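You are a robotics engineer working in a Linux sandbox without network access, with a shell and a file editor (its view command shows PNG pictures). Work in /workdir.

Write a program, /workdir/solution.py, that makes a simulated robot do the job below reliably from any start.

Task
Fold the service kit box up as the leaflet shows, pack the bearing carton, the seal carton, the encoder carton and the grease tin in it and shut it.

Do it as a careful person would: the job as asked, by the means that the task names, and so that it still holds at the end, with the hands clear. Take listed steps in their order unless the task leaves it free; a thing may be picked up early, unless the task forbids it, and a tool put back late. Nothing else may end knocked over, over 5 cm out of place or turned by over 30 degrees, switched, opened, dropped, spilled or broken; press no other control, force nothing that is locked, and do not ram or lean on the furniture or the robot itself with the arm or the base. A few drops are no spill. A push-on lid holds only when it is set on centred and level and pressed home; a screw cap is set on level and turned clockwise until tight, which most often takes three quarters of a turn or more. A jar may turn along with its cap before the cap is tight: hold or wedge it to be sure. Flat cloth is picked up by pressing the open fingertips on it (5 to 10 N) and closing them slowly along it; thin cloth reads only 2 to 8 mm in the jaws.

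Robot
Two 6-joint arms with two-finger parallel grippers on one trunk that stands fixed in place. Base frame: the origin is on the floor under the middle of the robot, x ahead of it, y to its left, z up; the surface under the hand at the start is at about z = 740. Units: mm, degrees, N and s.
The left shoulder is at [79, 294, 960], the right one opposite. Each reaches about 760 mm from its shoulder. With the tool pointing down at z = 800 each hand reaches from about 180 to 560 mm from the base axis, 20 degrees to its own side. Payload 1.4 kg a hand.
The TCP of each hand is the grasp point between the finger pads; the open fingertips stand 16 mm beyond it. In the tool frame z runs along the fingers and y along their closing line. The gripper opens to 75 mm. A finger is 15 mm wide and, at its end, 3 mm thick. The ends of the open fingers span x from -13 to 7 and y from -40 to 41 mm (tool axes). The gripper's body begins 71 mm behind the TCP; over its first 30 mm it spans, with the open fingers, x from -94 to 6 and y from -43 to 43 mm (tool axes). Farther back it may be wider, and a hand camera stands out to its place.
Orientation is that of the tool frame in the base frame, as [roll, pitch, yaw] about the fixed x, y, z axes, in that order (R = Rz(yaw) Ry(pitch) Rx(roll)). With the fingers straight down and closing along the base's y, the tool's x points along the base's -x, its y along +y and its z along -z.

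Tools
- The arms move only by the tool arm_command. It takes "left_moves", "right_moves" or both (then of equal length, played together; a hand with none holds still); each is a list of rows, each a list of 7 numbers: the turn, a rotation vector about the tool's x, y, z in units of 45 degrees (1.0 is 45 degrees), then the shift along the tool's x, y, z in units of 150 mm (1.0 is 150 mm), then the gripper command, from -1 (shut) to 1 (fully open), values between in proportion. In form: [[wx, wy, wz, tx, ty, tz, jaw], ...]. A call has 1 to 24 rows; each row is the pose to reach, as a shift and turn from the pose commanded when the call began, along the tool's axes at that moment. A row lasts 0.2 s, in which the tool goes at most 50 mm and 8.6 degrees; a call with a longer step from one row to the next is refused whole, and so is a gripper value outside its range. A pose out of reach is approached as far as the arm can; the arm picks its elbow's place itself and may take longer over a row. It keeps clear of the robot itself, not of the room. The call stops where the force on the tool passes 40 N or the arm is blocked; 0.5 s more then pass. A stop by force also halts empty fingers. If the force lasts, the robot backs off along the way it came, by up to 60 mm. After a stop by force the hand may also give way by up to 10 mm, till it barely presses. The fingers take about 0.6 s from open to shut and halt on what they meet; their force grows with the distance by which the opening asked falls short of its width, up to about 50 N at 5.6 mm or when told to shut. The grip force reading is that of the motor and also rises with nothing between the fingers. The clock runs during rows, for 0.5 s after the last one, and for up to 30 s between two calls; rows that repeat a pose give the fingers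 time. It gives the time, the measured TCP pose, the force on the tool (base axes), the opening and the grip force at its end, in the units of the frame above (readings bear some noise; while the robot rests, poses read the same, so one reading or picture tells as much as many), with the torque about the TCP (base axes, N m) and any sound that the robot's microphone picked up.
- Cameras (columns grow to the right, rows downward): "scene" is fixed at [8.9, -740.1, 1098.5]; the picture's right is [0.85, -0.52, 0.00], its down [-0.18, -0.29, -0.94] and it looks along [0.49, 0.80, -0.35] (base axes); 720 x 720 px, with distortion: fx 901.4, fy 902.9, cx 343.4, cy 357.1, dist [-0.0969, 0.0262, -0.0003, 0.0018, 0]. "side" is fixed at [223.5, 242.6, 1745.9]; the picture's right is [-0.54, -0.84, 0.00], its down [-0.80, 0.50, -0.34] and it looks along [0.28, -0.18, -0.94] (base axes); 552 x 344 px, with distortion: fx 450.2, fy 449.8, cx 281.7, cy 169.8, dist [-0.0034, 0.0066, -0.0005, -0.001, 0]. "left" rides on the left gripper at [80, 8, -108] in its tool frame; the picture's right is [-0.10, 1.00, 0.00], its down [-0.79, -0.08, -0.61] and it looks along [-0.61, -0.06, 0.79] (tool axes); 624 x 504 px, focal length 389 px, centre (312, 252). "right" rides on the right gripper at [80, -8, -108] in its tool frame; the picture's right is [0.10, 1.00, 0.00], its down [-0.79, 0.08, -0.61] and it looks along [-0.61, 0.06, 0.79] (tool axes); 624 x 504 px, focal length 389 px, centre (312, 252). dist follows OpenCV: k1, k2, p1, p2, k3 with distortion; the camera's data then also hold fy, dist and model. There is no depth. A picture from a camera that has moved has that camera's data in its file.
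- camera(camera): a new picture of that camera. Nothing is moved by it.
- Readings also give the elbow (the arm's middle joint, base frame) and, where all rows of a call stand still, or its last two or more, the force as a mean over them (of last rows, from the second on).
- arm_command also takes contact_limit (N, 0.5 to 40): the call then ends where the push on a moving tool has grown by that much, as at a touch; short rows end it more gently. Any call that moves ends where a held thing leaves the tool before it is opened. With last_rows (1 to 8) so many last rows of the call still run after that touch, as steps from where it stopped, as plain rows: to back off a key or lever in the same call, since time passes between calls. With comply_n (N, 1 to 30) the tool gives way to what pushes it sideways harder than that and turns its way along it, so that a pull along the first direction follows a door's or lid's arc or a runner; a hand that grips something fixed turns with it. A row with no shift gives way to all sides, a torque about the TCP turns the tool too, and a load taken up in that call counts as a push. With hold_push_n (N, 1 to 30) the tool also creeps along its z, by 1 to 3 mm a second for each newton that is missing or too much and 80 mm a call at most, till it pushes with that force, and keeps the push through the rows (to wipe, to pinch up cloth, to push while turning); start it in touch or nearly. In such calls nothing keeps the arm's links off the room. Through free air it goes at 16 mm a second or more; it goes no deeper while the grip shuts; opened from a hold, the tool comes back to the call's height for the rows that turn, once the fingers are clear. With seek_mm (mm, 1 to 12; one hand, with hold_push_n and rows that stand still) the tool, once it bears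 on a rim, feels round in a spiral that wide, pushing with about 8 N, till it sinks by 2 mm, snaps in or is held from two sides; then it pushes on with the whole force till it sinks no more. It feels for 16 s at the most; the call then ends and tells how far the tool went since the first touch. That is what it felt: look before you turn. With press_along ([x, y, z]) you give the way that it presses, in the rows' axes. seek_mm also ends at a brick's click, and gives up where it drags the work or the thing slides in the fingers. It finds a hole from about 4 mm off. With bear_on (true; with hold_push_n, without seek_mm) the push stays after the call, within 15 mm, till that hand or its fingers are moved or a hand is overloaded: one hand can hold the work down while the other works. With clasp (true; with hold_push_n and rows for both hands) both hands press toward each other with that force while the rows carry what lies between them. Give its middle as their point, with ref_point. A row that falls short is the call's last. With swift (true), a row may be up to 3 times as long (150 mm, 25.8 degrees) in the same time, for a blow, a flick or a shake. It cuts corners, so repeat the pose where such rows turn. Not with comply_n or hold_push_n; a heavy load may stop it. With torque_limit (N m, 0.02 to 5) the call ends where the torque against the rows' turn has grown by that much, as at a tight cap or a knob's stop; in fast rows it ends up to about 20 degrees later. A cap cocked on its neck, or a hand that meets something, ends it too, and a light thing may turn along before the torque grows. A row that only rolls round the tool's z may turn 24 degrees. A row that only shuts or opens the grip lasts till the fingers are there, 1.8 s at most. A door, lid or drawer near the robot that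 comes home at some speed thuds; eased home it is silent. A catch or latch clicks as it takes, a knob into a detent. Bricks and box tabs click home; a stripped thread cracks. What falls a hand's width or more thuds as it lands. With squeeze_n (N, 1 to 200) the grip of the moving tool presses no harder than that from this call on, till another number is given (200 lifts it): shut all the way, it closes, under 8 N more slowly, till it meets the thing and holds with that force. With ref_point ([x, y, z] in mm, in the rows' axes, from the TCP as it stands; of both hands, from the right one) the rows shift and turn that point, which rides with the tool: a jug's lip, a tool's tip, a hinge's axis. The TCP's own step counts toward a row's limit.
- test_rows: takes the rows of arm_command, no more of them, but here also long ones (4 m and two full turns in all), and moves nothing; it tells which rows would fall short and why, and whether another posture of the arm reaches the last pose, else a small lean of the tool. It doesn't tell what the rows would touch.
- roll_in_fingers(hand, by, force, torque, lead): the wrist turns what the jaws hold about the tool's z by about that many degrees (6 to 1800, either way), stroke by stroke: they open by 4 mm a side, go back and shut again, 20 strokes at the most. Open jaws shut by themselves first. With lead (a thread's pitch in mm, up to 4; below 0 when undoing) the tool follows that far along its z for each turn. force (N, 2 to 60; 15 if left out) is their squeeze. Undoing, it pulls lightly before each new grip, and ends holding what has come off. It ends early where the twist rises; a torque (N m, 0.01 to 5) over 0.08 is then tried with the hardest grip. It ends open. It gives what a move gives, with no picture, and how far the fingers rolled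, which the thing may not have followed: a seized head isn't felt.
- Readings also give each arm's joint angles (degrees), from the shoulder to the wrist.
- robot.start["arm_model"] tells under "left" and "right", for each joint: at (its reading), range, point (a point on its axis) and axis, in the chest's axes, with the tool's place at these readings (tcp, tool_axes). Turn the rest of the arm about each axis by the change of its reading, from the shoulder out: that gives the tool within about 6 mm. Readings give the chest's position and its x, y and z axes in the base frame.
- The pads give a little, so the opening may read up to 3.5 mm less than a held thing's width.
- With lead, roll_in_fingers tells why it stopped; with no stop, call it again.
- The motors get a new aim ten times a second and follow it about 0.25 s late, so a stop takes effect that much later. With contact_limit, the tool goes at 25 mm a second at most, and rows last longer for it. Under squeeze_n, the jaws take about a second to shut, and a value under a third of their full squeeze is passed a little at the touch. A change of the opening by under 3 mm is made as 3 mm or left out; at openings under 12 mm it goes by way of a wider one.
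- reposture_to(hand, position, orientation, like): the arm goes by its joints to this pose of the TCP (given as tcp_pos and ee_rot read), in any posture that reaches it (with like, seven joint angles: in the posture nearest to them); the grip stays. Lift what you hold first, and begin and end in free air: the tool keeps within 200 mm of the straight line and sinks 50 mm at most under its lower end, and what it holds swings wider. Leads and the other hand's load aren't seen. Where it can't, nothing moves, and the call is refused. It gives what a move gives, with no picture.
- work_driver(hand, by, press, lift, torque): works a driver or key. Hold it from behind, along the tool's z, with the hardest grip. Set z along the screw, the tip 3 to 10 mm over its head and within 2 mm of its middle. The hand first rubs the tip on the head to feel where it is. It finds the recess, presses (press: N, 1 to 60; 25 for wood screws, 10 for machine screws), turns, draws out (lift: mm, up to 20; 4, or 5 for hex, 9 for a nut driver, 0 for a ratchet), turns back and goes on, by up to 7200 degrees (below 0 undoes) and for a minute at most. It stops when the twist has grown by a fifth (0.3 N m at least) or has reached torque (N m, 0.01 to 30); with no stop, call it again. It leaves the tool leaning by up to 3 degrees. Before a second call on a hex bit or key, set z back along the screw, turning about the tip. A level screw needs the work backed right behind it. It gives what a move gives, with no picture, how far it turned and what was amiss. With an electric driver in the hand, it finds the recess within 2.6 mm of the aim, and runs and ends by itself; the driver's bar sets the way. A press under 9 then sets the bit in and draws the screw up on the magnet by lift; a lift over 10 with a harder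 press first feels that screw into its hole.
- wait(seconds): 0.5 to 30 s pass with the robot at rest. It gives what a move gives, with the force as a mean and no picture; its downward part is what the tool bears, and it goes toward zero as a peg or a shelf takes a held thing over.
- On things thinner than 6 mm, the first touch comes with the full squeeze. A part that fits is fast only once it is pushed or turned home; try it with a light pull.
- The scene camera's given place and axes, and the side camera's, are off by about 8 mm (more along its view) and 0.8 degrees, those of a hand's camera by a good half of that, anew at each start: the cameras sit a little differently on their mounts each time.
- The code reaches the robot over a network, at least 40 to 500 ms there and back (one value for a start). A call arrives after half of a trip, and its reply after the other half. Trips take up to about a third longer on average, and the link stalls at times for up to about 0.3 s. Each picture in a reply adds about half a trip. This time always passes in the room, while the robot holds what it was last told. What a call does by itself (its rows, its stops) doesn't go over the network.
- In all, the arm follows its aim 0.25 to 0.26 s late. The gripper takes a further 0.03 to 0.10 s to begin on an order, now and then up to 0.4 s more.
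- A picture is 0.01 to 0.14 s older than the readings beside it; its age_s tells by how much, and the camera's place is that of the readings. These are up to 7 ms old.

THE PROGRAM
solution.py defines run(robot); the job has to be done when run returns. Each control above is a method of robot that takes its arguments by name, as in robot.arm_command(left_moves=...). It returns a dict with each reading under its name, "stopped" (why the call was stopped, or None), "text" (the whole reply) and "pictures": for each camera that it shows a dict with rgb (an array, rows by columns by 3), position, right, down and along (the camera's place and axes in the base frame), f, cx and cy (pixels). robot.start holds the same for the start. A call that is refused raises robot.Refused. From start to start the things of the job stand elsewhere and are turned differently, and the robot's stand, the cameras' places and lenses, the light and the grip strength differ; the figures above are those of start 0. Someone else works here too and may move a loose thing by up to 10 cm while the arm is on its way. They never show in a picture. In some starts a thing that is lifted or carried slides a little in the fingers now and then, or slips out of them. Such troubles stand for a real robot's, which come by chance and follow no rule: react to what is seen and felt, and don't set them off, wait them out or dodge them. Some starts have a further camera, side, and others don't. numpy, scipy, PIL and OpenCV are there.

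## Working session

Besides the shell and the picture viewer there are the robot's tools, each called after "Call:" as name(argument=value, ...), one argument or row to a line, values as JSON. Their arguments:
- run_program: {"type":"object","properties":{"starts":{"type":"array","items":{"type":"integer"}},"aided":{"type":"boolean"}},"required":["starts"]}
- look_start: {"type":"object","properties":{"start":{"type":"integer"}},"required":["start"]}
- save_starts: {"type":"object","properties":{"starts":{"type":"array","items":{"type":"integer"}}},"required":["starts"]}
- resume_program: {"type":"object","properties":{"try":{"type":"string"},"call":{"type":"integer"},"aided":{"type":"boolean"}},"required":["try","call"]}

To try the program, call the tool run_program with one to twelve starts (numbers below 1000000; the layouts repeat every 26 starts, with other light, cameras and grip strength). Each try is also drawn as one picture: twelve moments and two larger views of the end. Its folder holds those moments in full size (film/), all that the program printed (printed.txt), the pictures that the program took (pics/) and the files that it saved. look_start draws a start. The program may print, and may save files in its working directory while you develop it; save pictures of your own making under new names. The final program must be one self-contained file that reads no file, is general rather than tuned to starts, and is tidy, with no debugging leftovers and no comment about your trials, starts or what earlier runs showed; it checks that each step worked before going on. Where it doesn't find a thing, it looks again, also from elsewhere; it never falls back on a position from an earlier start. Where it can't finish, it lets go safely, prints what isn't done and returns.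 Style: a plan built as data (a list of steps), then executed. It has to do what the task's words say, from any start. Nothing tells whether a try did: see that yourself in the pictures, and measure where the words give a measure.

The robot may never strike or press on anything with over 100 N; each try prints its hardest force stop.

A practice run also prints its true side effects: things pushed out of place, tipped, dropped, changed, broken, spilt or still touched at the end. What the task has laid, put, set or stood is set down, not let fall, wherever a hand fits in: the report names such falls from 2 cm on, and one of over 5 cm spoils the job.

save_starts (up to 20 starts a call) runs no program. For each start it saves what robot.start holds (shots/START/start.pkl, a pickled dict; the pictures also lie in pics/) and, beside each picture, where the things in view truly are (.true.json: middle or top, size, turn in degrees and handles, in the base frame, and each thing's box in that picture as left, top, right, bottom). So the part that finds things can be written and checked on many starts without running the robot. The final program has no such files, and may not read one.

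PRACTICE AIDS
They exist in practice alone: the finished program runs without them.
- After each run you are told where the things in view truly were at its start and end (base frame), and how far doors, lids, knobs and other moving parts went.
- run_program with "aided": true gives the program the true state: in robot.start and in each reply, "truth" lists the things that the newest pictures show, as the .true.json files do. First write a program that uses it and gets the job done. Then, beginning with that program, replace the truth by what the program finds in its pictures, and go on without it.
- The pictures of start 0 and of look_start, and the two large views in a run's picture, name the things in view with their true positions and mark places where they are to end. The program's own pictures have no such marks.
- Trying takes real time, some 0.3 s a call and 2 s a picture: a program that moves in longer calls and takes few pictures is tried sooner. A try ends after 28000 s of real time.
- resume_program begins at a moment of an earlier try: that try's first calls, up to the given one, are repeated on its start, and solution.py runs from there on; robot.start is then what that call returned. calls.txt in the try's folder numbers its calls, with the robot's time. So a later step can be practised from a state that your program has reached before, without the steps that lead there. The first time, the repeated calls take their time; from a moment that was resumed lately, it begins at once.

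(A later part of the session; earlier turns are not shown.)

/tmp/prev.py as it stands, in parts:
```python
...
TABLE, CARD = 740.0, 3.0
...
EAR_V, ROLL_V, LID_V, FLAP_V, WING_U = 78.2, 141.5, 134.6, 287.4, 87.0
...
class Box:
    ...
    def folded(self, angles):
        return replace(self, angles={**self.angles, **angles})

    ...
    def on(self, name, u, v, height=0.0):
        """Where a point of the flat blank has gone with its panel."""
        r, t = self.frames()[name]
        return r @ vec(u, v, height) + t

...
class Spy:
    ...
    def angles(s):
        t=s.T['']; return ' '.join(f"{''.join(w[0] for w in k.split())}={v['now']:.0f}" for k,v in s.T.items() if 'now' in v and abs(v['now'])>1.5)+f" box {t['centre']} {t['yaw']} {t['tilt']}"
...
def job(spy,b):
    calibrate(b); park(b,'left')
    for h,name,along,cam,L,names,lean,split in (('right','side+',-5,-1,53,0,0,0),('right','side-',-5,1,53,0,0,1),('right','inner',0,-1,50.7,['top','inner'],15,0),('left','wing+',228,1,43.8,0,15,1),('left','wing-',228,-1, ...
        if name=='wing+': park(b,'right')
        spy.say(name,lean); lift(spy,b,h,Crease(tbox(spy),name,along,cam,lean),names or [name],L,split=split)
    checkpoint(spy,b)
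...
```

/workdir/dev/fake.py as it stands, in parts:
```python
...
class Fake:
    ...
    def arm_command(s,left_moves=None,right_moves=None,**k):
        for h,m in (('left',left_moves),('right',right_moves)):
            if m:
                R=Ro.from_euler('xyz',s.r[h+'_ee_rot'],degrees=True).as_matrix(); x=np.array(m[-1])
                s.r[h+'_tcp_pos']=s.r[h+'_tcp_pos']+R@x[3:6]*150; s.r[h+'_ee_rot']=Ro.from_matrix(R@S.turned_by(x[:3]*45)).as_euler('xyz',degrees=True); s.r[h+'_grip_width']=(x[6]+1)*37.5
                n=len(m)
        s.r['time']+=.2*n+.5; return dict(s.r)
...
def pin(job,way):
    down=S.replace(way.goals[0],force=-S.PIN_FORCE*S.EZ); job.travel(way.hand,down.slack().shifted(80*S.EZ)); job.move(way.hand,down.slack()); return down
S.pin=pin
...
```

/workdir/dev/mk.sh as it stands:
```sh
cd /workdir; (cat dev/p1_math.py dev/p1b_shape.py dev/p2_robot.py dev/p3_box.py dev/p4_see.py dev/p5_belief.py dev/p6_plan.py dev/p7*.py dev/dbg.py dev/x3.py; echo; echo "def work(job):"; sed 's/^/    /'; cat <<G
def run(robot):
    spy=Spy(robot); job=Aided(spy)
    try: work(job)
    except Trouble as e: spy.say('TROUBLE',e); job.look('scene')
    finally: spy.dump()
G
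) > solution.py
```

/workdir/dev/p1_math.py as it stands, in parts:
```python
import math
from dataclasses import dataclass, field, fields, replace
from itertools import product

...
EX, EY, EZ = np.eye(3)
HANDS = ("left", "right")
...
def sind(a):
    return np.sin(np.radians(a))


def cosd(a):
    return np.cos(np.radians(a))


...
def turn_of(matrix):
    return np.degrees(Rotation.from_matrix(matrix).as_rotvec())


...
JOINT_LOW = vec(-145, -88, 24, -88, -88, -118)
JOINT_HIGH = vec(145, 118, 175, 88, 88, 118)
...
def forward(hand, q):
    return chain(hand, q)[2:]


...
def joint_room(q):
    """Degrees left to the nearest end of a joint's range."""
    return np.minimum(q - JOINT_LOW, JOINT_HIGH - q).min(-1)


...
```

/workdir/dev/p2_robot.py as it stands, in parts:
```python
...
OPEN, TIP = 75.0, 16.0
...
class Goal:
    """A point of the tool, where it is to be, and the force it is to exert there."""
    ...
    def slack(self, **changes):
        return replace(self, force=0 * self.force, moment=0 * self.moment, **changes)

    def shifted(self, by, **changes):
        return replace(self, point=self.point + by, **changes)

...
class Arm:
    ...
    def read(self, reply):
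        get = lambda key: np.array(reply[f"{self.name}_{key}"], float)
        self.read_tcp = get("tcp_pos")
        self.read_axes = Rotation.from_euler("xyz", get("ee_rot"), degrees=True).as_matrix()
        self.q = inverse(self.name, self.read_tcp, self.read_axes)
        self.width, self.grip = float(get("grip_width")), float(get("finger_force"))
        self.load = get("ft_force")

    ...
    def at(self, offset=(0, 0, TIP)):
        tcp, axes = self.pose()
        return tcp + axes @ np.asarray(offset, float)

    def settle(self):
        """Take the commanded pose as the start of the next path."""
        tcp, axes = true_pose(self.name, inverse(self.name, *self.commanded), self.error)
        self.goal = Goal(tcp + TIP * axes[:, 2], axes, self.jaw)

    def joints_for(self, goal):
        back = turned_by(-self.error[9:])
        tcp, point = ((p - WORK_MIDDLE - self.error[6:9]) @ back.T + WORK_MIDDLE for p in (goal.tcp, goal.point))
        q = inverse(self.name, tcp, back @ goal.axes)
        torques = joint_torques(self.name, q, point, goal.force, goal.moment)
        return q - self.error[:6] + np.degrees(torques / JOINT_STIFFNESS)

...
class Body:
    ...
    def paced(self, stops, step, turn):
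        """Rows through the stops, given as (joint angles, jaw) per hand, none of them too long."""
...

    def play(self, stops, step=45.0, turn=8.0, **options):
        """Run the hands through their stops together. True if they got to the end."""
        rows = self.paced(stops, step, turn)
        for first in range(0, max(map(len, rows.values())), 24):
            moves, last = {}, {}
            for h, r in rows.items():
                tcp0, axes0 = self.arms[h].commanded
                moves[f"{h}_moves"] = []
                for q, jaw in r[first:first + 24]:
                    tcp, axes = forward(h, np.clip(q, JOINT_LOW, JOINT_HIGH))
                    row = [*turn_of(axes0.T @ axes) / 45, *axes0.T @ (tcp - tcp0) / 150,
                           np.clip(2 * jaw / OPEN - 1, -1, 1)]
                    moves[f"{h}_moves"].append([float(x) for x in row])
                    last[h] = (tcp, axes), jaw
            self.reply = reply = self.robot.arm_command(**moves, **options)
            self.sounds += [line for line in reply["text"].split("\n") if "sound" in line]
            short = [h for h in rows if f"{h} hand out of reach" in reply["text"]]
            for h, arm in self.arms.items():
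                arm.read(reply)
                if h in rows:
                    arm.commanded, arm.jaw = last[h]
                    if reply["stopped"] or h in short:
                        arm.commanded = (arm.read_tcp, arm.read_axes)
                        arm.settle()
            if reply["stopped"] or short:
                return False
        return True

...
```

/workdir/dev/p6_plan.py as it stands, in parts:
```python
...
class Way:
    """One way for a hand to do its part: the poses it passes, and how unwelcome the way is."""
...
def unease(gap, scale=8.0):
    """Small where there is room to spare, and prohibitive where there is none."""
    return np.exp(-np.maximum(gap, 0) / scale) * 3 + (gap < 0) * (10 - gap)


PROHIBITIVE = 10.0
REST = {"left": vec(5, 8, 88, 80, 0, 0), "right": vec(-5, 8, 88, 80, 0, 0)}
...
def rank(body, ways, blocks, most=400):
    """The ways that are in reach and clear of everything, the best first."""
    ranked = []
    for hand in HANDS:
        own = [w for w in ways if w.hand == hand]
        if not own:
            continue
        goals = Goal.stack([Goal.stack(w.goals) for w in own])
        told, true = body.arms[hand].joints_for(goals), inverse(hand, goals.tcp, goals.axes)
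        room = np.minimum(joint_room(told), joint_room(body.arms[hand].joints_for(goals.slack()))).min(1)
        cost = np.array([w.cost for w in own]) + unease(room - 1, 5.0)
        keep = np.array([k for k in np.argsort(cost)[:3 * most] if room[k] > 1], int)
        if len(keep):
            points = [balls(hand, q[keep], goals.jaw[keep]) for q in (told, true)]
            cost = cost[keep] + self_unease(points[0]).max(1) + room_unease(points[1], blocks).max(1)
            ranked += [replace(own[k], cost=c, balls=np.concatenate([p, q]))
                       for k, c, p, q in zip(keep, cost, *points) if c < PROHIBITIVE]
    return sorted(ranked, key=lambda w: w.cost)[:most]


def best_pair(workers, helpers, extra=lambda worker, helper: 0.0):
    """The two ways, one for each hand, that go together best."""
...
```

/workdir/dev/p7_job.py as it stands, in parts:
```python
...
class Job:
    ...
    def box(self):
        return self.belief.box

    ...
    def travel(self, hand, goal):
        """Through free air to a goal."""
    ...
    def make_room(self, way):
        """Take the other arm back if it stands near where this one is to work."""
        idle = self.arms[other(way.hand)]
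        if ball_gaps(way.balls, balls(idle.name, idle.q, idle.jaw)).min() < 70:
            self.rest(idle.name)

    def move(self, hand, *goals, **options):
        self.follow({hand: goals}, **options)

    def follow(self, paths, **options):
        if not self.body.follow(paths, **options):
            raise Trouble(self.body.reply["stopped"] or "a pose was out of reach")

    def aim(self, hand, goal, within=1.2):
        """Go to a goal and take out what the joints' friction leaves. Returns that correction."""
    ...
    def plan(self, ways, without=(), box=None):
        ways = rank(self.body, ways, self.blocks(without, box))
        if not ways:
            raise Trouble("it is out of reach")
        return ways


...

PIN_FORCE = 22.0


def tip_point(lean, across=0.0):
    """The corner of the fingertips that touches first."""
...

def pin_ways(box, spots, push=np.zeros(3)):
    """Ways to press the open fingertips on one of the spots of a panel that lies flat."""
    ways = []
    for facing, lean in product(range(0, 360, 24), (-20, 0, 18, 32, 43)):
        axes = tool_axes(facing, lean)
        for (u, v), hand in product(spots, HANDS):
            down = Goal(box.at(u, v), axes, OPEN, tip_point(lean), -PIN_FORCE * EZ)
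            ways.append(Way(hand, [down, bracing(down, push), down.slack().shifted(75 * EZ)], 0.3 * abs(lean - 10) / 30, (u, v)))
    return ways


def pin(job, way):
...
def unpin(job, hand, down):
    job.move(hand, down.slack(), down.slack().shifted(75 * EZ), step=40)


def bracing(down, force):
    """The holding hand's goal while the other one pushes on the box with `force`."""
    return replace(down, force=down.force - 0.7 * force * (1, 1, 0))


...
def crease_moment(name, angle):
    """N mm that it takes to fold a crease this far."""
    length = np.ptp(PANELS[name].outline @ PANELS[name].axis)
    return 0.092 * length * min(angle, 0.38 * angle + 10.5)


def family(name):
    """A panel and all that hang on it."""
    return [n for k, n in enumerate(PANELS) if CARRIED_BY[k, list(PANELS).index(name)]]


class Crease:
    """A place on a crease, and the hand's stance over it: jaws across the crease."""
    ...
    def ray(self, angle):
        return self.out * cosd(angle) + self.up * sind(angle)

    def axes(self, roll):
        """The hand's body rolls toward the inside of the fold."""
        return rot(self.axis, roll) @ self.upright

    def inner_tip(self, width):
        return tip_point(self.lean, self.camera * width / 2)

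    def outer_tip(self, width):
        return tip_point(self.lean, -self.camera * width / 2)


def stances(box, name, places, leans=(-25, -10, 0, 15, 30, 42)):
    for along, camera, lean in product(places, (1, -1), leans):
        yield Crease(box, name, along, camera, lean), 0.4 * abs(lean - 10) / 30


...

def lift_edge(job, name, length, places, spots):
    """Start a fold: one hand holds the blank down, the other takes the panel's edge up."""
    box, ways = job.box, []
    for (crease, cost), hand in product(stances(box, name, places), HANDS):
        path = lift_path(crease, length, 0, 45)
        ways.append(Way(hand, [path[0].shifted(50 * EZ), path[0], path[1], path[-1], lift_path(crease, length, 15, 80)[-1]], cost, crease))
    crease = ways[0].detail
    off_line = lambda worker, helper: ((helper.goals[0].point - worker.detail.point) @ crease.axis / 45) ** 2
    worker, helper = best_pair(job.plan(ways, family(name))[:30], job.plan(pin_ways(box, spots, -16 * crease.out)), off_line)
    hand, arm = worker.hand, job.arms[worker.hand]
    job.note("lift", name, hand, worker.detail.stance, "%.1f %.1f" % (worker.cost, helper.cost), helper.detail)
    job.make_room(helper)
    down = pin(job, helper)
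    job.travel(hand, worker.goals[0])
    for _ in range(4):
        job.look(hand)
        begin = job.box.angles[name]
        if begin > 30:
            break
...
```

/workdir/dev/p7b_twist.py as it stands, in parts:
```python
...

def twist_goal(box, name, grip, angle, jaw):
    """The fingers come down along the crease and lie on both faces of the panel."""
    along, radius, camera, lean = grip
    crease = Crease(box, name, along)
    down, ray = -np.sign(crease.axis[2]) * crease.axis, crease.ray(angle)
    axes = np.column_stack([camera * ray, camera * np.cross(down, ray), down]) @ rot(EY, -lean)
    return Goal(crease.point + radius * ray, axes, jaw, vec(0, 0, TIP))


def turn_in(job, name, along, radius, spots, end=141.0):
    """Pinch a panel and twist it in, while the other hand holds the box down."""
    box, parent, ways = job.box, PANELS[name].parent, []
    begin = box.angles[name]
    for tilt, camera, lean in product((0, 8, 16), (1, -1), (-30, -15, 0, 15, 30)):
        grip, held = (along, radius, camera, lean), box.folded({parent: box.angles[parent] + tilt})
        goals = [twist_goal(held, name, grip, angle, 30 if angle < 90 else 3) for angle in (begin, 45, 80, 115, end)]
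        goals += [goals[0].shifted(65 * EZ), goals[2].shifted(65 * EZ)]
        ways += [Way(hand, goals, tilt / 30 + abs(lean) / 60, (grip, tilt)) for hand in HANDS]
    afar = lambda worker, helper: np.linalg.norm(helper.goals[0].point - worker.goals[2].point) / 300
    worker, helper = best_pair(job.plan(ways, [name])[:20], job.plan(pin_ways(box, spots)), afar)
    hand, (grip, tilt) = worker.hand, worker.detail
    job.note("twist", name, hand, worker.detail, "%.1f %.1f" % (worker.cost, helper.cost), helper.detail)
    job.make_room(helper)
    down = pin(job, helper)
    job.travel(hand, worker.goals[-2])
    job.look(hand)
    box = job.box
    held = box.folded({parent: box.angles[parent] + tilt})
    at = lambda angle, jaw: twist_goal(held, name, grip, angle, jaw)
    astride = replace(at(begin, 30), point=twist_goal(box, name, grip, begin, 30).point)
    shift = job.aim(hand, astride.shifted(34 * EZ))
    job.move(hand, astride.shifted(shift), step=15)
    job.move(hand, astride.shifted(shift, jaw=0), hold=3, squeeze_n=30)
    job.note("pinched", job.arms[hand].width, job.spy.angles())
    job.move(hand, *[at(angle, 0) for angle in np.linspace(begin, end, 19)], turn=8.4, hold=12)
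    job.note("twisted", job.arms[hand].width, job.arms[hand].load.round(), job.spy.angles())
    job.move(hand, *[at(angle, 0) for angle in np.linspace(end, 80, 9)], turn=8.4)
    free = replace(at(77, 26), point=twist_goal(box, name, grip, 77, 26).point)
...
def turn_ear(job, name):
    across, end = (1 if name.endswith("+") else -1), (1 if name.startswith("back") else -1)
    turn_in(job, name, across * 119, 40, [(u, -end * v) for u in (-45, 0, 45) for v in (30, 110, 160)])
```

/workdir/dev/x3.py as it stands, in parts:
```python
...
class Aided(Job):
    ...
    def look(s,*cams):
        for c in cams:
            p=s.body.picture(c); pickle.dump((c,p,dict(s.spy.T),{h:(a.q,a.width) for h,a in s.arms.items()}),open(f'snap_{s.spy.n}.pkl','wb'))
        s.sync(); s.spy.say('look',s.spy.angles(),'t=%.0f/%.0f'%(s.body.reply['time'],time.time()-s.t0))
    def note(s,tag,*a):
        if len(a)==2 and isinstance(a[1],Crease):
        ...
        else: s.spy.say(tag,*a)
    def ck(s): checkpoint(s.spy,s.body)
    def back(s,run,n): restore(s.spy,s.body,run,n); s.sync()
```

```bash
cd /workdir; python3 - <<'E'
s=open('dev/p6_plan.py').read()
s=s.replace('''        room = np.minimum(joint_room(told), joint_room(body.arms[hand].joints_for(goals.slack()))).min(1)
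        cost = np.array([w.cost for w in own]) + unease(room - 1, 5.0)
''','''        slack = body.arms[hand].joints_for(goals.slack())
        room = np.minimum(joint_room(told), joint_room(slack)).min(1)
        give = np.linalg.norm(forward(hand, told)[0] - forward(hand, slack)[0], axis=-1).max(1)
        cost = np.array([w.cost for w in own]) + unease(room - 1, 5.0) + unease(MOST_GIVE - give, 10.0)
''')
s=s.replace("PROHIBITIVE = 10.0","PROHIBITIVE, MOST_GIVE = 10.0, 115.0")
open('dev/p6_plan.py','w').write(s)
s=open('dev/p7_job.py').read()
s=s.replace("def pin_ways(box, spots, push=np.zeros(3)):","def pin_ways(box, spots, weight, push=np.zeros(3)):").replace("-PIN_FORCE * EZ)","-weight * EZ)").replace("PIN_FORCE = 22.0\n\n\n","").replace("pin_ways(box, spots, -16","pin_ways(box, spots, 21, -16")
open('dev/p7_job.py','w').write(s)
s=open('dev/p7b_twist.py').read()
s=s.replace("pin_ways(box, spots))","pin_ways(box, spots, 14))")
s=s.replace("""    begin = box.angles[name]
    for tilt, camera, lean in product((0, 8, 16), (1, -1), (-30, -15, 0, 15, 30)):""","""    for ahead, tilt, camera, lean in product((0, 25), (0, 8, 16), (1, -1), (-30, -15, 0, 15, 30)):
        begin = box.angles[name] + ahead""")
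s=s.replace("angle, 30 if angle < 90 else 3) for angle in (begin, 45, 80, 115, end)]","angle, jaw)\n                 for angle, jaw in ((begin, 45 + ahead), (45, 3), (80, 26), (115, 3), (end, 3))]")
s=s.replace("tilt / 30 + abs(lean) / 60, (grip, tilt))","ahead / 60 + tilt / 30 + abs(lean) / 60, (grip, tilt, begin))")
s=s.replace("hand, (grip, tilt) = ","hand, (grip, tilt, begin) = ")
s=s.replace("astride = replace(at(begin, 30), point=twist_goal(box, name, grip, begin, 30).point)","astride = replace(at(begin, worker.goals[0].jaw), point=twist_goal(box, name, grip, begin, 0).point)")
open('dev/p7b_twist.py','w').write(s)
s=open('dev/fake.py').read()
s=s.replace("S.replace(way.goals[0],force=-S.PIN_FORCE*S.EZ); job.travel(way.hand,down.slack().shifted(80*S.EZ))","way.goals[0]; job.travel(way.hand,way.goals[-1])")
open('dev/fake.py','w').write(s)
E
cat > tmp/body.txt <<'E'
job.back('033',105)
for n in ('back ear-',):
    turn_ear(job,n); job.ck()
job.look('scene')
E
bash dev/mk.sh < tmp/body.txt; OMP_NUM_THREADS=1 python3 dev/fake.py 17 033 105; grep -n "^10[45] " runs/033*/calls.txt; tail -2 runs/033*/calls.txt
```

```text
105 twist back ear- left ((-119, 40, -1, 0), 16, np.float64(23.9)) 1.7 0.1 (-45, -160)
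112 pinched 0.0 ls=76 lfe=79 rs=78 rfe=79 rbe=79 box [392.0, -78.0, 742.0] 2.0 0
114 twisted 0.0 [ 0. -0. -0.] ls=76 lfe=79 rs=78 rfe=79 rbe=79 box [392.0, -78.0, 742.0] 2.0 0
118 CHECKPOINT 118
 2 s
104:104 211.3 s camera
105:105 212.9 s arm_command
108 225.6 s arm_command
109 225.7 s camera
```

```bash
cd /workdir; python3 - <<'E'
s=open('dev/p7_job.py').read()
s=s.replace('''def lift_edge(job, name, length, places, spots):
    """Start a fold: one hand holds the blank down, the other takes the panel's edge up."""''','''def lift_edge(job, name, length, places, spots):
    """Start a fold: one hand holds the blank down, the other takes the panel's edge up."""''')
open('dev/p7_job.py','w').write(s)
E
cat > dev/p7c_hem.py <<'E'


# ----------------------------------------------------- the rolled front wall
# Its state is the front wall's angle and the curl: the sum of the two creases of its top.

def curled(box, wall, curl):
    return box.folded({"front": wall, "top": curl / 2, "inner": curl / 2})


def hem_force(crease, wall, curl, lever):
    """The push on the inner wall that holds this shape."""
    across = crease_moment("inner", curl / 2) / lever
    along = (crease_moment("front", wall) - across * (lever + 56 * cosd(curl))) / (56 * sind(max(curl, 30)))
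    return across * crease.ray(wall + curl + 90) + along * crease.ray(wall + curl)


def hem_start(box, crease):
    """The outer finger's pad takes the inner wall's edge off the table."""
    def goal(curl):
        point = curled(box, curl / 8, curl).on("inner", crease.stance[0], -192.2, -1.5)
        force = crease_moment("inner", curl / 2) / 54 * crease.ray(curl + 90) - 9 * crease.ray(curl) + 2 * EZ * (curl > 0)
        return Goal(point, crease.axes(curl * 0.3 - 6), OPEN, crease.outer_tip(OPEN), force)

    return [goal(0).slack().shifted(7 * crease.out)] + [goal(curl) for curl in np.linspace(0, 66, 7)]


def hem_sweep(box, crease):
    """The inner finger raises the front wall and curls the inner wall over the ears."""
    wall0, curl0 = box.angles["front"], box.angles["top"] + box.angles["inner"]
    shapes = [(12, 42), (25, 48), (40, 52), (55, 58), (70, 68), (82, 82), (87, 97)]
    path = []
    for wall, curl in [(wall0, curl0)] + [s for s in shapes if sum(s) > wall0 + curl0 + 10]:
        shape, lever = curled(box, wall, curl), 37
        if wall + curl < 90:
            point = shape.on("inner", crease.stance[0], -192.2, -1.5)
            point[2], lever = max(point[2] - 15, TABLE + 6), 54
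        else:
            point = shape.on("inner", crease.stance[0], -ROLL_V - 35, -1.5)
        roll = -np.interp(wall + curl, (25, 110, 180), (1, 12, 36))
        path.append(Goal(point, crease.axes(roll), OPEN, crease.inner_tip(OPEN + 3), hem_force(crease, wall, curl, lever) * bool(path)))
    return [path[0].shifted(12 * crease.out)] + path


def hem_close(box, crease):
    """The outer finger backs the front wall while the jaws close on the inner wall."""
    path = []
    for curl, height, push in ((97, 30, 6), (115, 31, 10), (135, 31, 9), (158, 24, 5), (180, 20, 3)):
        outer = crease.point + height * EZ + 1.5 * crease.out
        span = curled(box, 90, curl).on("inner", crease.stance[0], -ROLL_V - 34, -1.5) - outer
        width, roll = np.linalg.norm(span), -math.degrees(math.atan2(span[2], -span @ crease.out)) * (curl < 150)
        path.append(Goal(outer, crease.axes(roll), width - 3, crease.outer_tip(width), -push * crease.out - 11 * EZ,
                         0.5 * crease.axis * (curl > 150)))
    return path


def roll_front(job):
    box, ways = job.box, []
    for (crease, cost), hand in product(stances(box, "front", (-15, 0, 15), (-20, -8, 8, 20, 32)), HANDS):
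        start, sweep, close = (f(box, crease) for f in (hem_start, hem_sweep, hem_close))
        ways.append(Way(hand, [start[0].shifted(60 * EZ), start[0], start[-1], sweep[5], sweep[-1], close[1], close[-1],
                               close[-1].slack(jaw=40).shifted(80 * EZ)], cost, crease))
    spots = list(product((-20, 0, 20), (15, 30, 45)))
    far_back = lambda worker, helper: (helper.detail[1] / 45) ** 2 + ((helper.detail[0] - worker.detail.stance[0]) / 40) ** 2
    worker, helper = best_pair(job.plan(ways, family("front"))[:30], job.plan(pin_ways(box, spots, 21, -10 * crease.out)), far_back)
    hand, arm = worker.hand, job.arms[worker.hand]
    job.note("hem", hand, worker.detail.stance, "%.1f %.1f" % (worker.cost, helper.cost), helper.detail)
    job.make_room(helper)
    down = pin(job, helper)

    def braced(path, shift, **options):
        job.follow({hand: [g.shifted(shift) for g in path], helper.hand: [bracing(down, g.force) for g in path]}, **options)
        job.note("", hand, crease)
        return path[-1].point - arm.at(path[-1].offset)

    job.travel(hand, worker.goals[0])
    for _ in range(3):
        job.look(hand)
        box = job.box
        crease = Crease(box, "front", *worker.detail.stance)
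        if box.on("inner", 0, -192.2)[2] > TABLE + 15:
            break
        beside, *path = hem_start(box, crease)
        shift = job.aim(hand, beside.shifted(6 * EZ)) * (1, 1, 0)
        job.move(hand, beside.shifted(shift, force=-4 * EZ), path[0].shifted(shift, force=-4 * EZ - 3 * crease.out), step=8)
        braced([replace(path[0], force=path[0].force - 4 * EZ)] + path, shift, step=25)
        job.follow({hand: [path[-1].slack().shifted(15 * crease.out), worker.goals[0].shifted(10 * crease.out)], helper.hand: [down]}, step=45)
    beside, *path = hem_sweep(box, crease)
    job.move(hand, beside.shifted(50 * EZ))
    shift = job.aim(hand, beside)
    for part in (path[:-4], path[-4:-2], path[-2:]):
        shift = shift + 0.7 * braced(part, shift, step=20)
    job.look("scene")
    for goal in hem_close(box, crease):
        miss = braced([goal], shift, step=15, hold=2, squeeze_n=45)
        shift = shift + 0.5 * miss * (1, 1, 0)
    braced([replace(goal, jaw=0)], shift, hold=6, squeeze_n=200)
    job.look("scene")
    free = goal.slack(jaw=40, offset=crease.outer_tip(10))
    job.follow({hand: [replace(goal, jaw=40, offset=free.offset), free, free.shifted(80 * EZ)], helper.hand: [down]}, step=25)
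    job.look(hand)
    unpin(job, helper.hand, down)
E
cat > tmp/body.txt <<'E'
job.back('033',105)
turn_ear(job,'back ear-'); job.ck()
roll_front(job); job.ck()
job.look('scene')
E
bash dev/mk.sh < tmp/body.txt; OMP_NUM_THREADS=1 python3 dev/fake.py 17 033 105
```

```text
105 twist back ear- left ((-119, 40, -1, 0), 16, np.float64(23.9)) 1.7 0.1 (-45, -160)
112 pinched 0.0 ls=76 lfe=79 rs=78 rfe=79 rbe=79 box [392.0, -78.0, 742.0] 2.0 0
114 twisted 0.0 [ 0. -0. -0.] ls=76 lfe=79 rs=78 rfe=79 rbe=79 box [392.0, -78.0, 742.0] 2.0 0
118 CHECKPOINT 118
118 hem right (-15, 1, 8) 1.0 1.0 (-20, 45)
152 CHECKPOINT 152
 5 s
```

Call:
resume_program(
  try="033_start17",
  call=105,
  aided=true,
)

```text
start 17: the program ran to its end; ended at 275 s after 34 calls; force stops 0; side effects: sk box inner is still touched; picture: runs/034_start17/film.png
truly, at the start (base frame, mm): service kit box middle [391.0, -77.0, 741.0], turned 0.0 degrees; bearing carton middle [302.0, -438.0, 748.0], turned 109.0 degrees; service kit box inside top [391.0, -75.0, 743.0], turned 0.0 degrees; seal carton middle [438.0, -441.0, 748.0], turned -105.0 degrees; encoder carton middle [551.0, 367.0, 749.0], turned 67.0 degrees; grease tin middle [265.0, 311.0, 749.0], turned 45.0 degrees; service kit box left back ear middle [273.0, 31.0, 741.0], turned to 0.0 degrees (shut 90.0, open 0.0); service kit box left lid wing middle [284.0, 138.0, 741.0], turned to 0.0 degrees (shut 90.0, open 0.0); service kit box back wall middle [391.0, 31.0, 741.0], turned to -0.0 degrees (shut 90.0, open 0.0); service kit box left side middle [272.0, -76.0, 741.0], turned to 0.0 degrees (shut 90.0, open 0.0); service kit box lid middle [391.0, 134.0, 741.0], turned to 0.0 degrees (shut 90.0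, open 0.0); service kit box left front ear middle [272.0, -184.0, 741.0], turned to -0.0 degrees (shut 90.0, open 0.0); service kit box front wall middle [390.0, -185.0, 741.0], turned to -0.0 degrees (shut 90.0, open 0.0); service kit box wall top middle [390.0, -215.0, 741.0], turned to -0.0 degrees (shut 90.0, open 0.0); service kit box inner wall middle [390.0, -244.0, 741.0], turned to -0.0 degrees (shut 90.0, open 0.0); service kit box lid flap middle [391.0, 233.0, 741.0], turned to 0.0 degrees (shut 90.0, open 0.0)
truly, at the end (base frame, mm): service kit box middle [389.0, -74.0, 741.0], turned 3.0 degrees; bearing carton middle [302.0, -438.0, 748.0], turned 109.0 degrees; service kit box inside top [389.0, -72.0, 743.0], turned 3.0 degrees; seal carton middle [438.0, -441.0, 748.0], turned -105.0 degrees; encoder carton middle [551.0, 367.0, 749.0], turned 67.0 degrees; grease tin middle [265.0, 311.0, 749.0], turned 45.0 degrees; service kit box wall top middle [393.0, -156.0, 795.0], turned to 80.6 degrees (shut 90.0, open 0.0); service kit box inner wall middle [392.0, -127.0, 796.0], turned to 14.5 degrees (shut 90.0, open 0.0); service kit box front wall middle [393.0, -158.0, 768.0], turned to 85.5 degrees (shut 90.0, open 0.0); service kit box left back ear middle [320.0, 6.0, 770.0], turned to 79.6 degrees (shut 90.0, open 0.0); service kit box left front ear middle [324.0, -140.0, 769.0], turned to 123.7 degrees (shut 90.0, open 0.0); service kit box back wall middle [383.0, 34.0, 741.0], turned to 0.0 degrees (shut 90.0, open 0.0); service kit box left side middle [296.0, -79.0, 768.0], turned to 86.9 degrees (shut 90.0, open 0.0); service kit box right front ear middle [459.0, -134.0, 769.0], turned to 119.9 degrees (shut 90.0, open 0.0); service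 kit box right back ear middle [448.0, 13.0, 769.0], turned to 79.1 degrees (shut 90.0, open 0.0); service kit box right side middle [482.0, -69.0, 768.0], turned to 87.0 degrees (shut 90.0, open 0.0)
truly, parts that move: service kit box left back ear turns from 90 (shut) to 0 (open) degrees: 0 at the start, -1.1 to 141 on the way, 79.6 at the end; service kit box left lid wing turns from 90 (shut) to 0 (open) degrees: 0 at the start, 0 to 0.1 on the way, 0.1 at the end; service kit box back wall turns from 90 (shut) to 0 (open) degrees: -0 at the start, -1.5 to 0.4 on the way, 0 at the end; service kit box left side turns from 90 (shut) to 0 (open) degrees: 0 at the start, 0 to 91.7 on the way, 86.9 at the end; service kit box lid turns from 90 (shut) to 0 (open) degrees: 0 at the start, -0.4 to 1.2 on the way, -0.2 at the end; service kit box left front ear turns from 90 (shut) to 0 (open) degrees: -0 at the start, -1.1 to 139.6 on the way, 123.7 at the end; service kit box front wall turns from 90 (shut) to 0 (open) degrees: -0 at the start, -1.5 to 85.5 on the way, 85.5 at the end; service kit box wall top turns from 90 (shut) to 0 (open) degrees: -0 at the start, -0 to 80.6 on the way, 80.6 at the end
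```

```bash
cd /workdir; cat $(ls -d runs/* | tail -1)/trace.txt | sed 's/ls=76 lfe=79 //; s/rbe=79 //; s/lbe=79 //' | cut -c1-210
```

```text
105 twist back ear- left ((-119, 40, -1, 0), 16, np.float64(23.9)) 1.7 0.1 (-45, -160)
109 look rs=78 rfe=79 box [392.0, -78.0, 742.0] 2.0 0 t=221/6
114 pinched 2.2 lbe=24 ls=91 lfe=79 rs=78 rfe=79 box [388.0, -77.0, 743.0] 3.0 1
116 twisted 2.2 [-2.  1. -0.] lbe=141 ls=92 lfe=79 rs=78 rfe=79 box [388.0, -77.0, 742.0] 3.0 0
119 look lbe=80 rs=78 rfe=79 box [388.0, -77.0, 742.0] 3.0 0 t=242/19
120 CHECKPOINT 120
120 hem right (-15, 1, 8) 1.0 2.0 (-20, 45)
124 look lbe=80 rs=78 rfe=79 box [388.0, -77.0, 741.0] 3.0 0 t=255/27
128     out (25,51) in (-50,46) ph4 w75 S0 [5, 3, -1] 5mm 2° | [0, 5, 16] lbe=80 wt=15 iw=3 rs=78 rfe=79 [388.0, -77.0, 741.0] 3.0
130 look lbe=80 wt=15 iw=3 rs=78 rfe=79 box [388.0, -77.0, 741.0] 3.0 0 t=264/32
134     out (100,51) in (27,68) ph-13 w75 S0 [2, -4, -1] 16mm 4° | [1, 4, 15] lbe=80 fw=31 wt=71 iw=16 rs=78 rfe=79 [388.0, -77.0, 741.0] 3.0
135     out (67,48) in (-2,76) ph-22 w75 S0 [5, -1, 1] 10mm 2° | [1, 2, 17] lbe=80 fw=51 wt=72 iw=15 rs=78 rfe=79 [388.0, -77.0, 741.0] 3.0
136     out (25,13) in (-35,57) ph-36 w75 S1 [0, 0, 9] 36mm 7° | [2, 2, 17] lbe=80 ls=82 lfe=120 fw=79 wt=80 iw=15 rs=83 rfe=117 [388.0, -77.0, 741.0] 3.0
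137 look lbe=80 ls=82 lfe=120 fw=79 wt=80 iw=15 rs=83 rfe=117 box [388.0, -77.0, 741.0] 3.0 0 t=272/36
138    ! stopped in row 5 (right hand): the held thing left the tool; the commanded pose is now the measured one
138 TROUBLE stopped in row 5 (right hand): the held thing left the tool; the commanded pose is now the measured one
139 look lbe=80 ls=87 lfe=124 fw=86 wt=81 iw=14 rs=87 rfe=120 box [389.0, -74.0, 741.0] 3.0 0 t=275/39
```

```bash
cd /workdir; python3 - <<'E'
s=open('dev/p2_robot.py').read()
a=s.index("    def play("); b=s.index("    def follow(")
s=s[:a]+'''    def play(self, stops, step=45.0, turn=8.0, carrying=False, **options):
        """Run the hands through their stops together. True if they got to the end."""
        while all(stops.values()):
            rows, moves, last = self.paced(stops, step, turn), {}, {}
            for h, r in rows.items():
                tcp0, axes0 = self.arms[h].commanded
                moves[f"{h}_moves"] = []
                for q, jaw in r[:24]:
                    tcp, axes = forward(h, np.clip(q, JOINT_LOW, JOINT_HIGH))
                    row = [*turn_of(axes0.T @ axes) / 45, *axes0.T @ (tcp - tcp0) / 150,
                           np.clip(2 * jaw / OPEN - 1, -1, 1)]
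                    moves[f"{h}_moves"].append([float(x) for x in row])
                    last[h] = (tcp, axes), jaw
            self.reply = reply = self.robot.arm_command(**moves, **options)
            self.sounds += [line for line in reply["text"].split("\\n") if "sound" in line]
            short = [h for h in rows if f"{h} hand out of reach" in reply["text"]]
            for h, arm in self.arms.items():
                arm.read(reply)
                if h in rows:
                    arm.commanded, arm.jaw = last[h]
                    if reply["stopped"] or h in short:
                        arm.commanded = (arm.read_tcp, arm.read_axes)
            slipped = re.search(r"row (\\d+).*held thing left", reply["stopped"] or "")
            if short or reply["stopped"] and (carrying or not slipped):
                for h in rows:
                    self.arms[h].settle()
                return False
            done = min(int(slipped[1]), len(r) - 1) if slipped else 24
            stops = {h: r[done:] for h, r in rows.items()}
        return True

'''+s[b:]
open('dev/p2_robot.py','w').write(s)
s=open('dev/p1_math.py').read()
s=s.replace("import math\n","import math\nimport re\n")
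open('dev/p1_math.py','w').write(s)
s=open('dev/p7_job.py').read()
s=s.replace("return 0.092 * length * min","return (0.035 if name == \"top\" else 0.092) * length * min")
open('dev/p7_job.py','w').write(s)
E
cat > dev/p7c_hem.py <<'E'


# ----------------------------------------------------- the rolled front wall
# Its state is the front wall's angle and the curl: the sum of the two creases of its top.
# The first of these is the softer one and bends first.

def curled(box, wall, curl):
    top = min(0.83 * curl, 88)
    return box.folded({"front": wall, "top": top, "inner": curl - top})


def hem_start(box, crease):
    """The outer finger's pad takes the inner wall's edge off the table."""
    def goal(curl):
        point = curled(box, curl / 12, curl).on("inner", crease.stance[0], -192.2, -1.5)
        force = crease_moment("top", 0.83 * curl) / 58 * crease.ray(curl + 90) - 7 * crease.ray(curl) + 2 * EZ * (curl > 0)
        return Goal(point, crease.axes(curl * 0.3 - 6), OPEN, crease.outer_tip(OPEN), force)

    return [goal(0).slack().shifted(7 * crease.out)] + [goal(curl) for curl in np.linspace(0, 66, 7)]


def hem_curl(box, crease):
    """The inner finger curls the top, which brings the front wall off the table."""
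    wall0, curl0 = box.angles["front"], box.angles["top"] + box.angles["inner"]
    shapes = [(6, 40, 3), (12, 58, 4), (20, 75, 4), (32, 86, 5), (50, 90, 6)]
    path = []
    for wall, curl, push in [(wall0, curl0, 0)] + [s for s in shapes if s[0] + s[1] > wall0 + curl0 + 10 or s is shapes[-1]]:
        shape = curled(box, wall, curl)
        if wall + curl < 90:
            point = shape.on("inner", crease.stance[0], -192.2, -1.5)
            point[2] = max(point[2] - 15, TABLE + 6)
        else:
            point = shape.on("inner", crease.stance[0], -ROLL_V - 33, -1.5)
        roll = -np.interp(wall + curl, (25, 110), (1, 12))
        path.append(Goal(point, crease.axes(roll), OPEN, crease.inner_tip(OPEN + 3), -push * crease.out))
    return [path[0].shifted(12 * crease.out)] + path


def hem_raise(crease):
    """The outer finger slides under the front wall and stands it up."""
    def goal(point, force):
        return Goal(point, crease.axes(-62), OPEN, crease.outer_tip(OPEN), force)

    path = [goal(crease.point + far * crease.out + high * EZ, np.zeros(3)) for far, high in ((85, 8), (60, 6), (44, 9))]
    for wall in (28, 45, 62, 78, 91):
        normal = crease.ray(wall + 90)
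        path.append(goal(crease.point + 41 * crease.ray(wall) - 1.5 * normal, crease_moment("front", wall) / 41 * normal))
    return path


def hem_close(box, crease):
    """The outer finger backs the front wall while the jaws close on the inner wall."""
    path = []
    for curl, height, push, press in ((55, 41, 17, 2), (80, 39, 10, 6), (100, 36, 9, 9), (120, 33, 9, 11),
                                      (140, 30, 8, 12), (160, 25, 5, 12), (180, 20, 3, 12)):
        outer = crease.point + height * EZ + 1.5 * crease.out
        span = curled(box, 90, curl).on("inner", crease.stance[0], -ROLL_V - 33, -1.5) - outer
        width, roll = np.linalg.norm(span), -math.degrees(math.atan2(span[2], -span @ crease.out)) * (curl < 150)
        path.append(Goal(outer, crease.axes(roll), width - 2, crease.outer_tip(width), -push * crease.out - press * EZ,
                         0.5 * crease.axis * (curl > 150)))
    return path


def roll_front(job):
    box, ways = job.box, []
    for (crease, cost), hand in product(stances(box, "front", (-15, 0, 15), (-20, -8, 8, 20, 32)), HANDS):
        start, curl, up, close = hem_start(box, crease), hem_curl(box, crease), hem_raise(crease), hem_close(box, crease)
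        ways.append(Way(hand, [start[0].shifted(60 * EZ), start[0], start[-1], curl[-1], up[0], up[-1], close[3], close[-1],
                               close[-1].slack(jaw=40).shifted(80 * EZ)], cost, crease))
    spots = list(product((-20, 0, 20), (15, 30, 45)))
    far_back = lambda worker, helper: (helper.detail[1] / 45) ** 2 + ((helper.detail[0] - worker.detail.stance[0]) / 40) ** 2
    worker, helper = best_pair(job.plan(ways, family("front"))[:30], job.plan(pin_ways(box, spots, 23, -17 * crease.out)), far_back)
    hand, arm = worker.hand, job.arms[worker.hand]
    job.note("hem", hand, worker.detail.stance, "%.1f %.1f" % (worker.cost, helper.cost), helper.detail)
    job.make_room(helper)
    down = pin(job, helper)

    def braced(path, shift, **options):
        job.follow({hand: [g.shifted(shift) for g in path], helper.hand: [bracing(down, g.force) for g in path]}, **options)
        job.note("", hand, crease)
        return path[-1].point - arm.at(path[-1].offset)

    job.travel(hand, worker.goals[0])
    for _ in range(5):
        job.look(hand)
        box = job.box
        crease = Crease(box, "front", *worker.detail.stance)
        if box.angles["front"] > 14:
            break
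        if box.on("inner", 0, -192.2)[2] < TABLE + 15:
            beside, *path = hem_start(box, crease)
            shift = job.aim(hand, beside.shifted(6 * EZ)) * (1, 1, 0)
            job.move(hand, beside.shifted(shift, force=-4 * EZ), path[0].shifted(shift, force=-4 * EZ - 3 * crease.out), step=8)
            braced([replace(path[0], force=path[0].force - 4 * EZ)] + path, shift, step=25)
            away = [path[-1].slack().shifted(15 * crease.out), worker.goals[0].shifted(10 * crease.out)]
        else:
            beside, *path = hem_curl(box, crease)
            job.move(hand, beside.shifted(50 * EZ))
            braced(path, job.aim(hand, beside), step=20, hold=3)
            away = [path[-1].slack().shifted(85 * crease.out + 10 * EZ)]
        job.follow({hand: away, helper.hand: [down]}, step=45)
    path = hem_raise(crease)
    job.move(hand, path[0].shifted(25 * EZ + 30 * crease.out))
    shift = job.aim(hand, path[0])
    for part in (path[1:3], path[3:6], path[6:]):
        shift = shift + 0.7 * braced(part, shift, step=20)
    job.look("scene")
    for goal in hem_close(box, crease):
        miss = braced([goal], shift, step=15, hold=1, squeeze_n=45)
        shift = shift + 0.5 * miss * (1, 1, 0)
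    braced([replace(goal, jaw=0)], shift, hold=6, squeeze_n=200)
    job.look("scene")
    free = goal.slack(jaw=40, offset=crease.outer_tip(10))
    job.follow({hand: [replace(goal, jaw=40, offset=free.offset), free, free.shifted(80 * EZ)], helper.hand: [down]}, step=25)
    job.look(hand)
    unpin(job, helper.hand, down)
E
cat > tmp/body.txt <<'E'
job.back('034',120)
roll_front(job); job.ck()
job.look('scene')
E
bash dev/mk.sh < tmp/body.txt; OMP_NUM_THREADS=1 python3 dev/fake.py 17 034 120
cat > dev/tr.sh <<'E'
cd /workdir; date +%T; cat $(ls -d runs/* | tail -1)/trace.txt | sed -E "s/ (${1:-xx})=[-0-9]+//g; s/\.0//g" | cut -c1-200
E
```

```text
120 hem right (0, 1, 32) 0.6 3.7 (20, 45)
166 CHECKPOINT 166
 7 s
```

Call:
resume_program(
  try="034_start17",
  call=120,
  aided=true,
)

```text
start 17: the program ran to its end; ended at 298 s after 33 calls; force stops 1, the hardest at 43 N; side effects: sk box is still touched; sk box inner is still touched; picture: runs/035_start17/film.png
truly, at the start (base frame, mm): service kit box middle [391.0, -77.0, 741.0], turned 0.0 degrees; bearing carton middle [302.0, -438.0, 748.0], turned 109.0 degrees; service kit box inside top [391.0, -75.0, 743.0], turned 0.0 degrees; seal carton middle [438.0, -441.0, 748.0], turned -105.0 degrees; encoder carton middle [551.0, 367.0, 749.0], turned 67.0 degrees; grease tin middle [265.0, 311.0, 749.0], turned 45.0 degrees; service kit box left back ear middle [273.0, 31.0, 741.0], turned to 0.0 degrees (shut 90.0, open 0.0); service kit box left lid wing middle [284.0, 138.0, 741.0], turned to 0.0 degrees (shut 90.0, open 0.0); service kit box back wall middle [391.0, 31.0, 741.0], turned to -0.0 degrees (shut 90.0, open 0.0); service kit box left side middle [272.0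, -76.0, 741.0], turned to 0.0 degrees (shut 90.0, open 0.0); service kit box lid middle [391.0, 134.0, 741.0], turned to 0.0 degrees (shut 90.0, open 0.0); service kit box left front ear middle [272.0, -184.0, 741.0], turned to -0.0 degrees (shut 90.0, open 0.0); service kit box front wall middle [390.0, -185.0, 741.0], turned to -0.0 degrees (shut 90.0, open 0.0); service kit box wall top middle [390.0, -215.0, 741.0], turned to -0.0 degrees (shut 90.0, open 0.0); service kit box inner wall middle [390.0, -244.0, 741.0], turned to -0.0 degrees (shut 90.0, open 0.0); service kit box lid flap middle [391.0, 233.0, 741.0], turned to 0.0 degrees (shut 90.0, open 0.0)
truly, at the end (base frame, mm): service kit box middle [385.0, -66.0, 741.0], turned 2.0 degrees; bearing carton middle [302.0, -438.0, 748.0], turned 109.0 degrees; service kit box inside top [385.0, -64.0, 743.0], turned 2.0 degrees; seal carton middle [438.0, -441.0, 748.0], turned -105.0 degrees; encoder carton middle [551.0, 367.0, 749.0], turned 67.0 degrees; service kit box inner wall middle [387.0, -118.0, 813.0], turned to 3.3 degrees (shut 90.0, open 0.0); service kit box wall top middle [387.0, -142.0, 797.0], turned to 50.5 degrees (shut 90.0, open 0.0); service kit box right back ear middle [453.0, 20.0, 775.0], turned to 79.0 degrees (shut 90.0, open 0.0); service kit box back wall middle [381.0, 43.0, 741.0], turned to 0.0 degrees (shut 90.0, open 0.0); service kit box front wall middle [388.0, -146.0, 768.0], turned to 92.0 degrees (shut 90.0, open 0.0); service kit box right side middle [483.0, -62.0, 767.0], turned to 74.9 degrees (shut 90.0, open 0.0); service kit box left front ear middle [316.0, -138.0, 774.0], turned to 106.5 degrees (shut 90.0, open 0.0); service kit box right front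 ear middle [458.0, -133.0, 774.0], turned to 106.3 degrees (shut 90.0, open 0.0); service kit box left back ear middle [311.0, 16.0, 775.0], turned to 79.5 degrees (shut 90.0, open 0.0); service kit box left side middle [286.0, -69.0, 767.0], turned to 74.7 degrees (shut 90.0, open 0.0); service kit box lid middle [378.0, 146.0, 741.0], turned to -0.0 degrees (shut 90.0, open 0.0)
truly, parts that move: service kit box left back ear turns from 90 (shut) to 0 (open) degrees: 0 at the start, -1.1 to 141 on the way, 79.5 at the end; service kit box left lid wing turns from 90 (shut) to 0 (open) degrees: 0 at the start, 0 to 0.1 on the way, 0.1 at the end; service kit box back wall turns from 90 (shut) to 0 (open) degrees: -0 at the start, -1.3 to 0.3 on the way, 0 at the end; service kit box left side turns from 90 (shut) to 0 (open) degrees: 0 at the start, 0 to 91.7 on the way, 74.7 at the end; service kit box lid turns from 90 (shut) to 0 (open) degrees: 0 at the start, -0.4 to 0.1 on the way, -0 at the end; service kit box left front ear turns from 90 (shut) to 0 (open) degrees: -0 at the start, -0 to 126.7 on the way, 106.5 at the end; service kit box front wall turns from 90 (shut) to 0 (open) degrees: -0 at the start, -0.1 to 97.9 on the way, 92 at the end; service kit box wall top turns from 90 (shut) to 0 (open) degrees: -0 at the start, -0 to 68.9 on the way, 50.5 at the end
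```

```bash
bash /workdir/dev/tr.sh 'lbe|rbe'
```

```text
03:12:41
120 hem right (0, 1, 32) 0.6 3.7 (20, 45)
124 look ls=76 lfe=79 rs=78 rfe=79 box [389, -77, 741] 3 0 t=258/13
128     out (55,52) in (-18,38) ph9 w75 S0 [-2, 0, 1] 14mm 4° | [1, 1, 19] ls=76 lfe=79 wt=10 iw=-2 rs=78 rfe=79 [389, -77, 741] 3
130 look ls=76 lfe=79 wt=10 iw=-2 rs=78 rfe=79 box [388, -77, 741] 3 0 t=266/19
134     out (61,55) in (-12,41) ph10 w75 S2 [-2, -7, 3] 19mm 4° | [0, 1, 19] ls=76 lfe=79 fw=7 wt=62 iw=14 rs=78 rfe=79 [388, -77, 741] 3
136 look ls=76 lfe=79 wt=28 rs=78 rfe=79 box [388, -77, 741] 3 0 t=275/24
140     out (62,55) in (-10,75) ph-17 w75 S0 [0, -2, -1] 10mm 2° | [0, 3, 19] ls=75 lfe=82 fw=65 wt=69 iw=8 rs=76 rfe=82 [389, -77, 741] 3
142 look ls=75 lfe=79 fw=30 wt=36 rs=76 rfe=79 box [389, -77, 741] 3 0 t=283/30
146     out (44,7) in (9,74) ph-62 w75 S0 [2, 0, -3] 1mm 0° | [0, -1, 20] ls=75 lfe=79 fw=31 wt=36 rs=76 rfe=79 [389, -77, 741] 3
147     out (-11,64) in (-36,134) ph-72 w75 S1 [2, -3, -2] 16mm 4° | [1, 5, 18] ls=74 lfe=102 fw=93 wt=35 rs=75 rfe=102 [388, -77, 741] 3
148     out (-19,60) in (-41,130) ph-75 w74 S0 [2, -6, 8] 30mm 7° | [2, 8, 19] ls=74 lfe=122 fw=97 wt=58 iw=2 rs=74 rfe=123 [388, -77, 741] 3
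149 look ls=74 lfe=122 fw=97 wt=58 iw=2 rs=74 rfe=123 box [388, -77, 741] 3 0 t=293/36
150     out (-25,60) in (-43,102) ph-69 w46 S0 [-2, -5, 10] 35mm 8° | [3, 7, 18] ls=75 lfe=125 fw=98 wt=59 iw=3 rs=74 rfe=126 [388, -77, 741] 3
151     out (-25,58) in (-51,94) ph-56 w45 S0 [-11, -9, 24] 63mm 17° | [4, 2, 19] ls=75 lfe=127 fw=98 wt=60 iw=3 rs=74 rfe=128 [388, -77, 741] 3
152    ! stopped in row 4 (right hand): the force on the tool passed its limit at 43 N (the readings are from after the stop); the commanded pose is now the me
152 TROUBLE stopped in row 4 (right hand): the force on the tool passed its limit at 43 N (the readings are from after the stop); the commanded pose is now the measured one
153 look ls=75 lfe=106 fw=92 wt=50 iw=3 rs=75 rfe=106 box [385, -66, 741] 2 0 t=298/41
```

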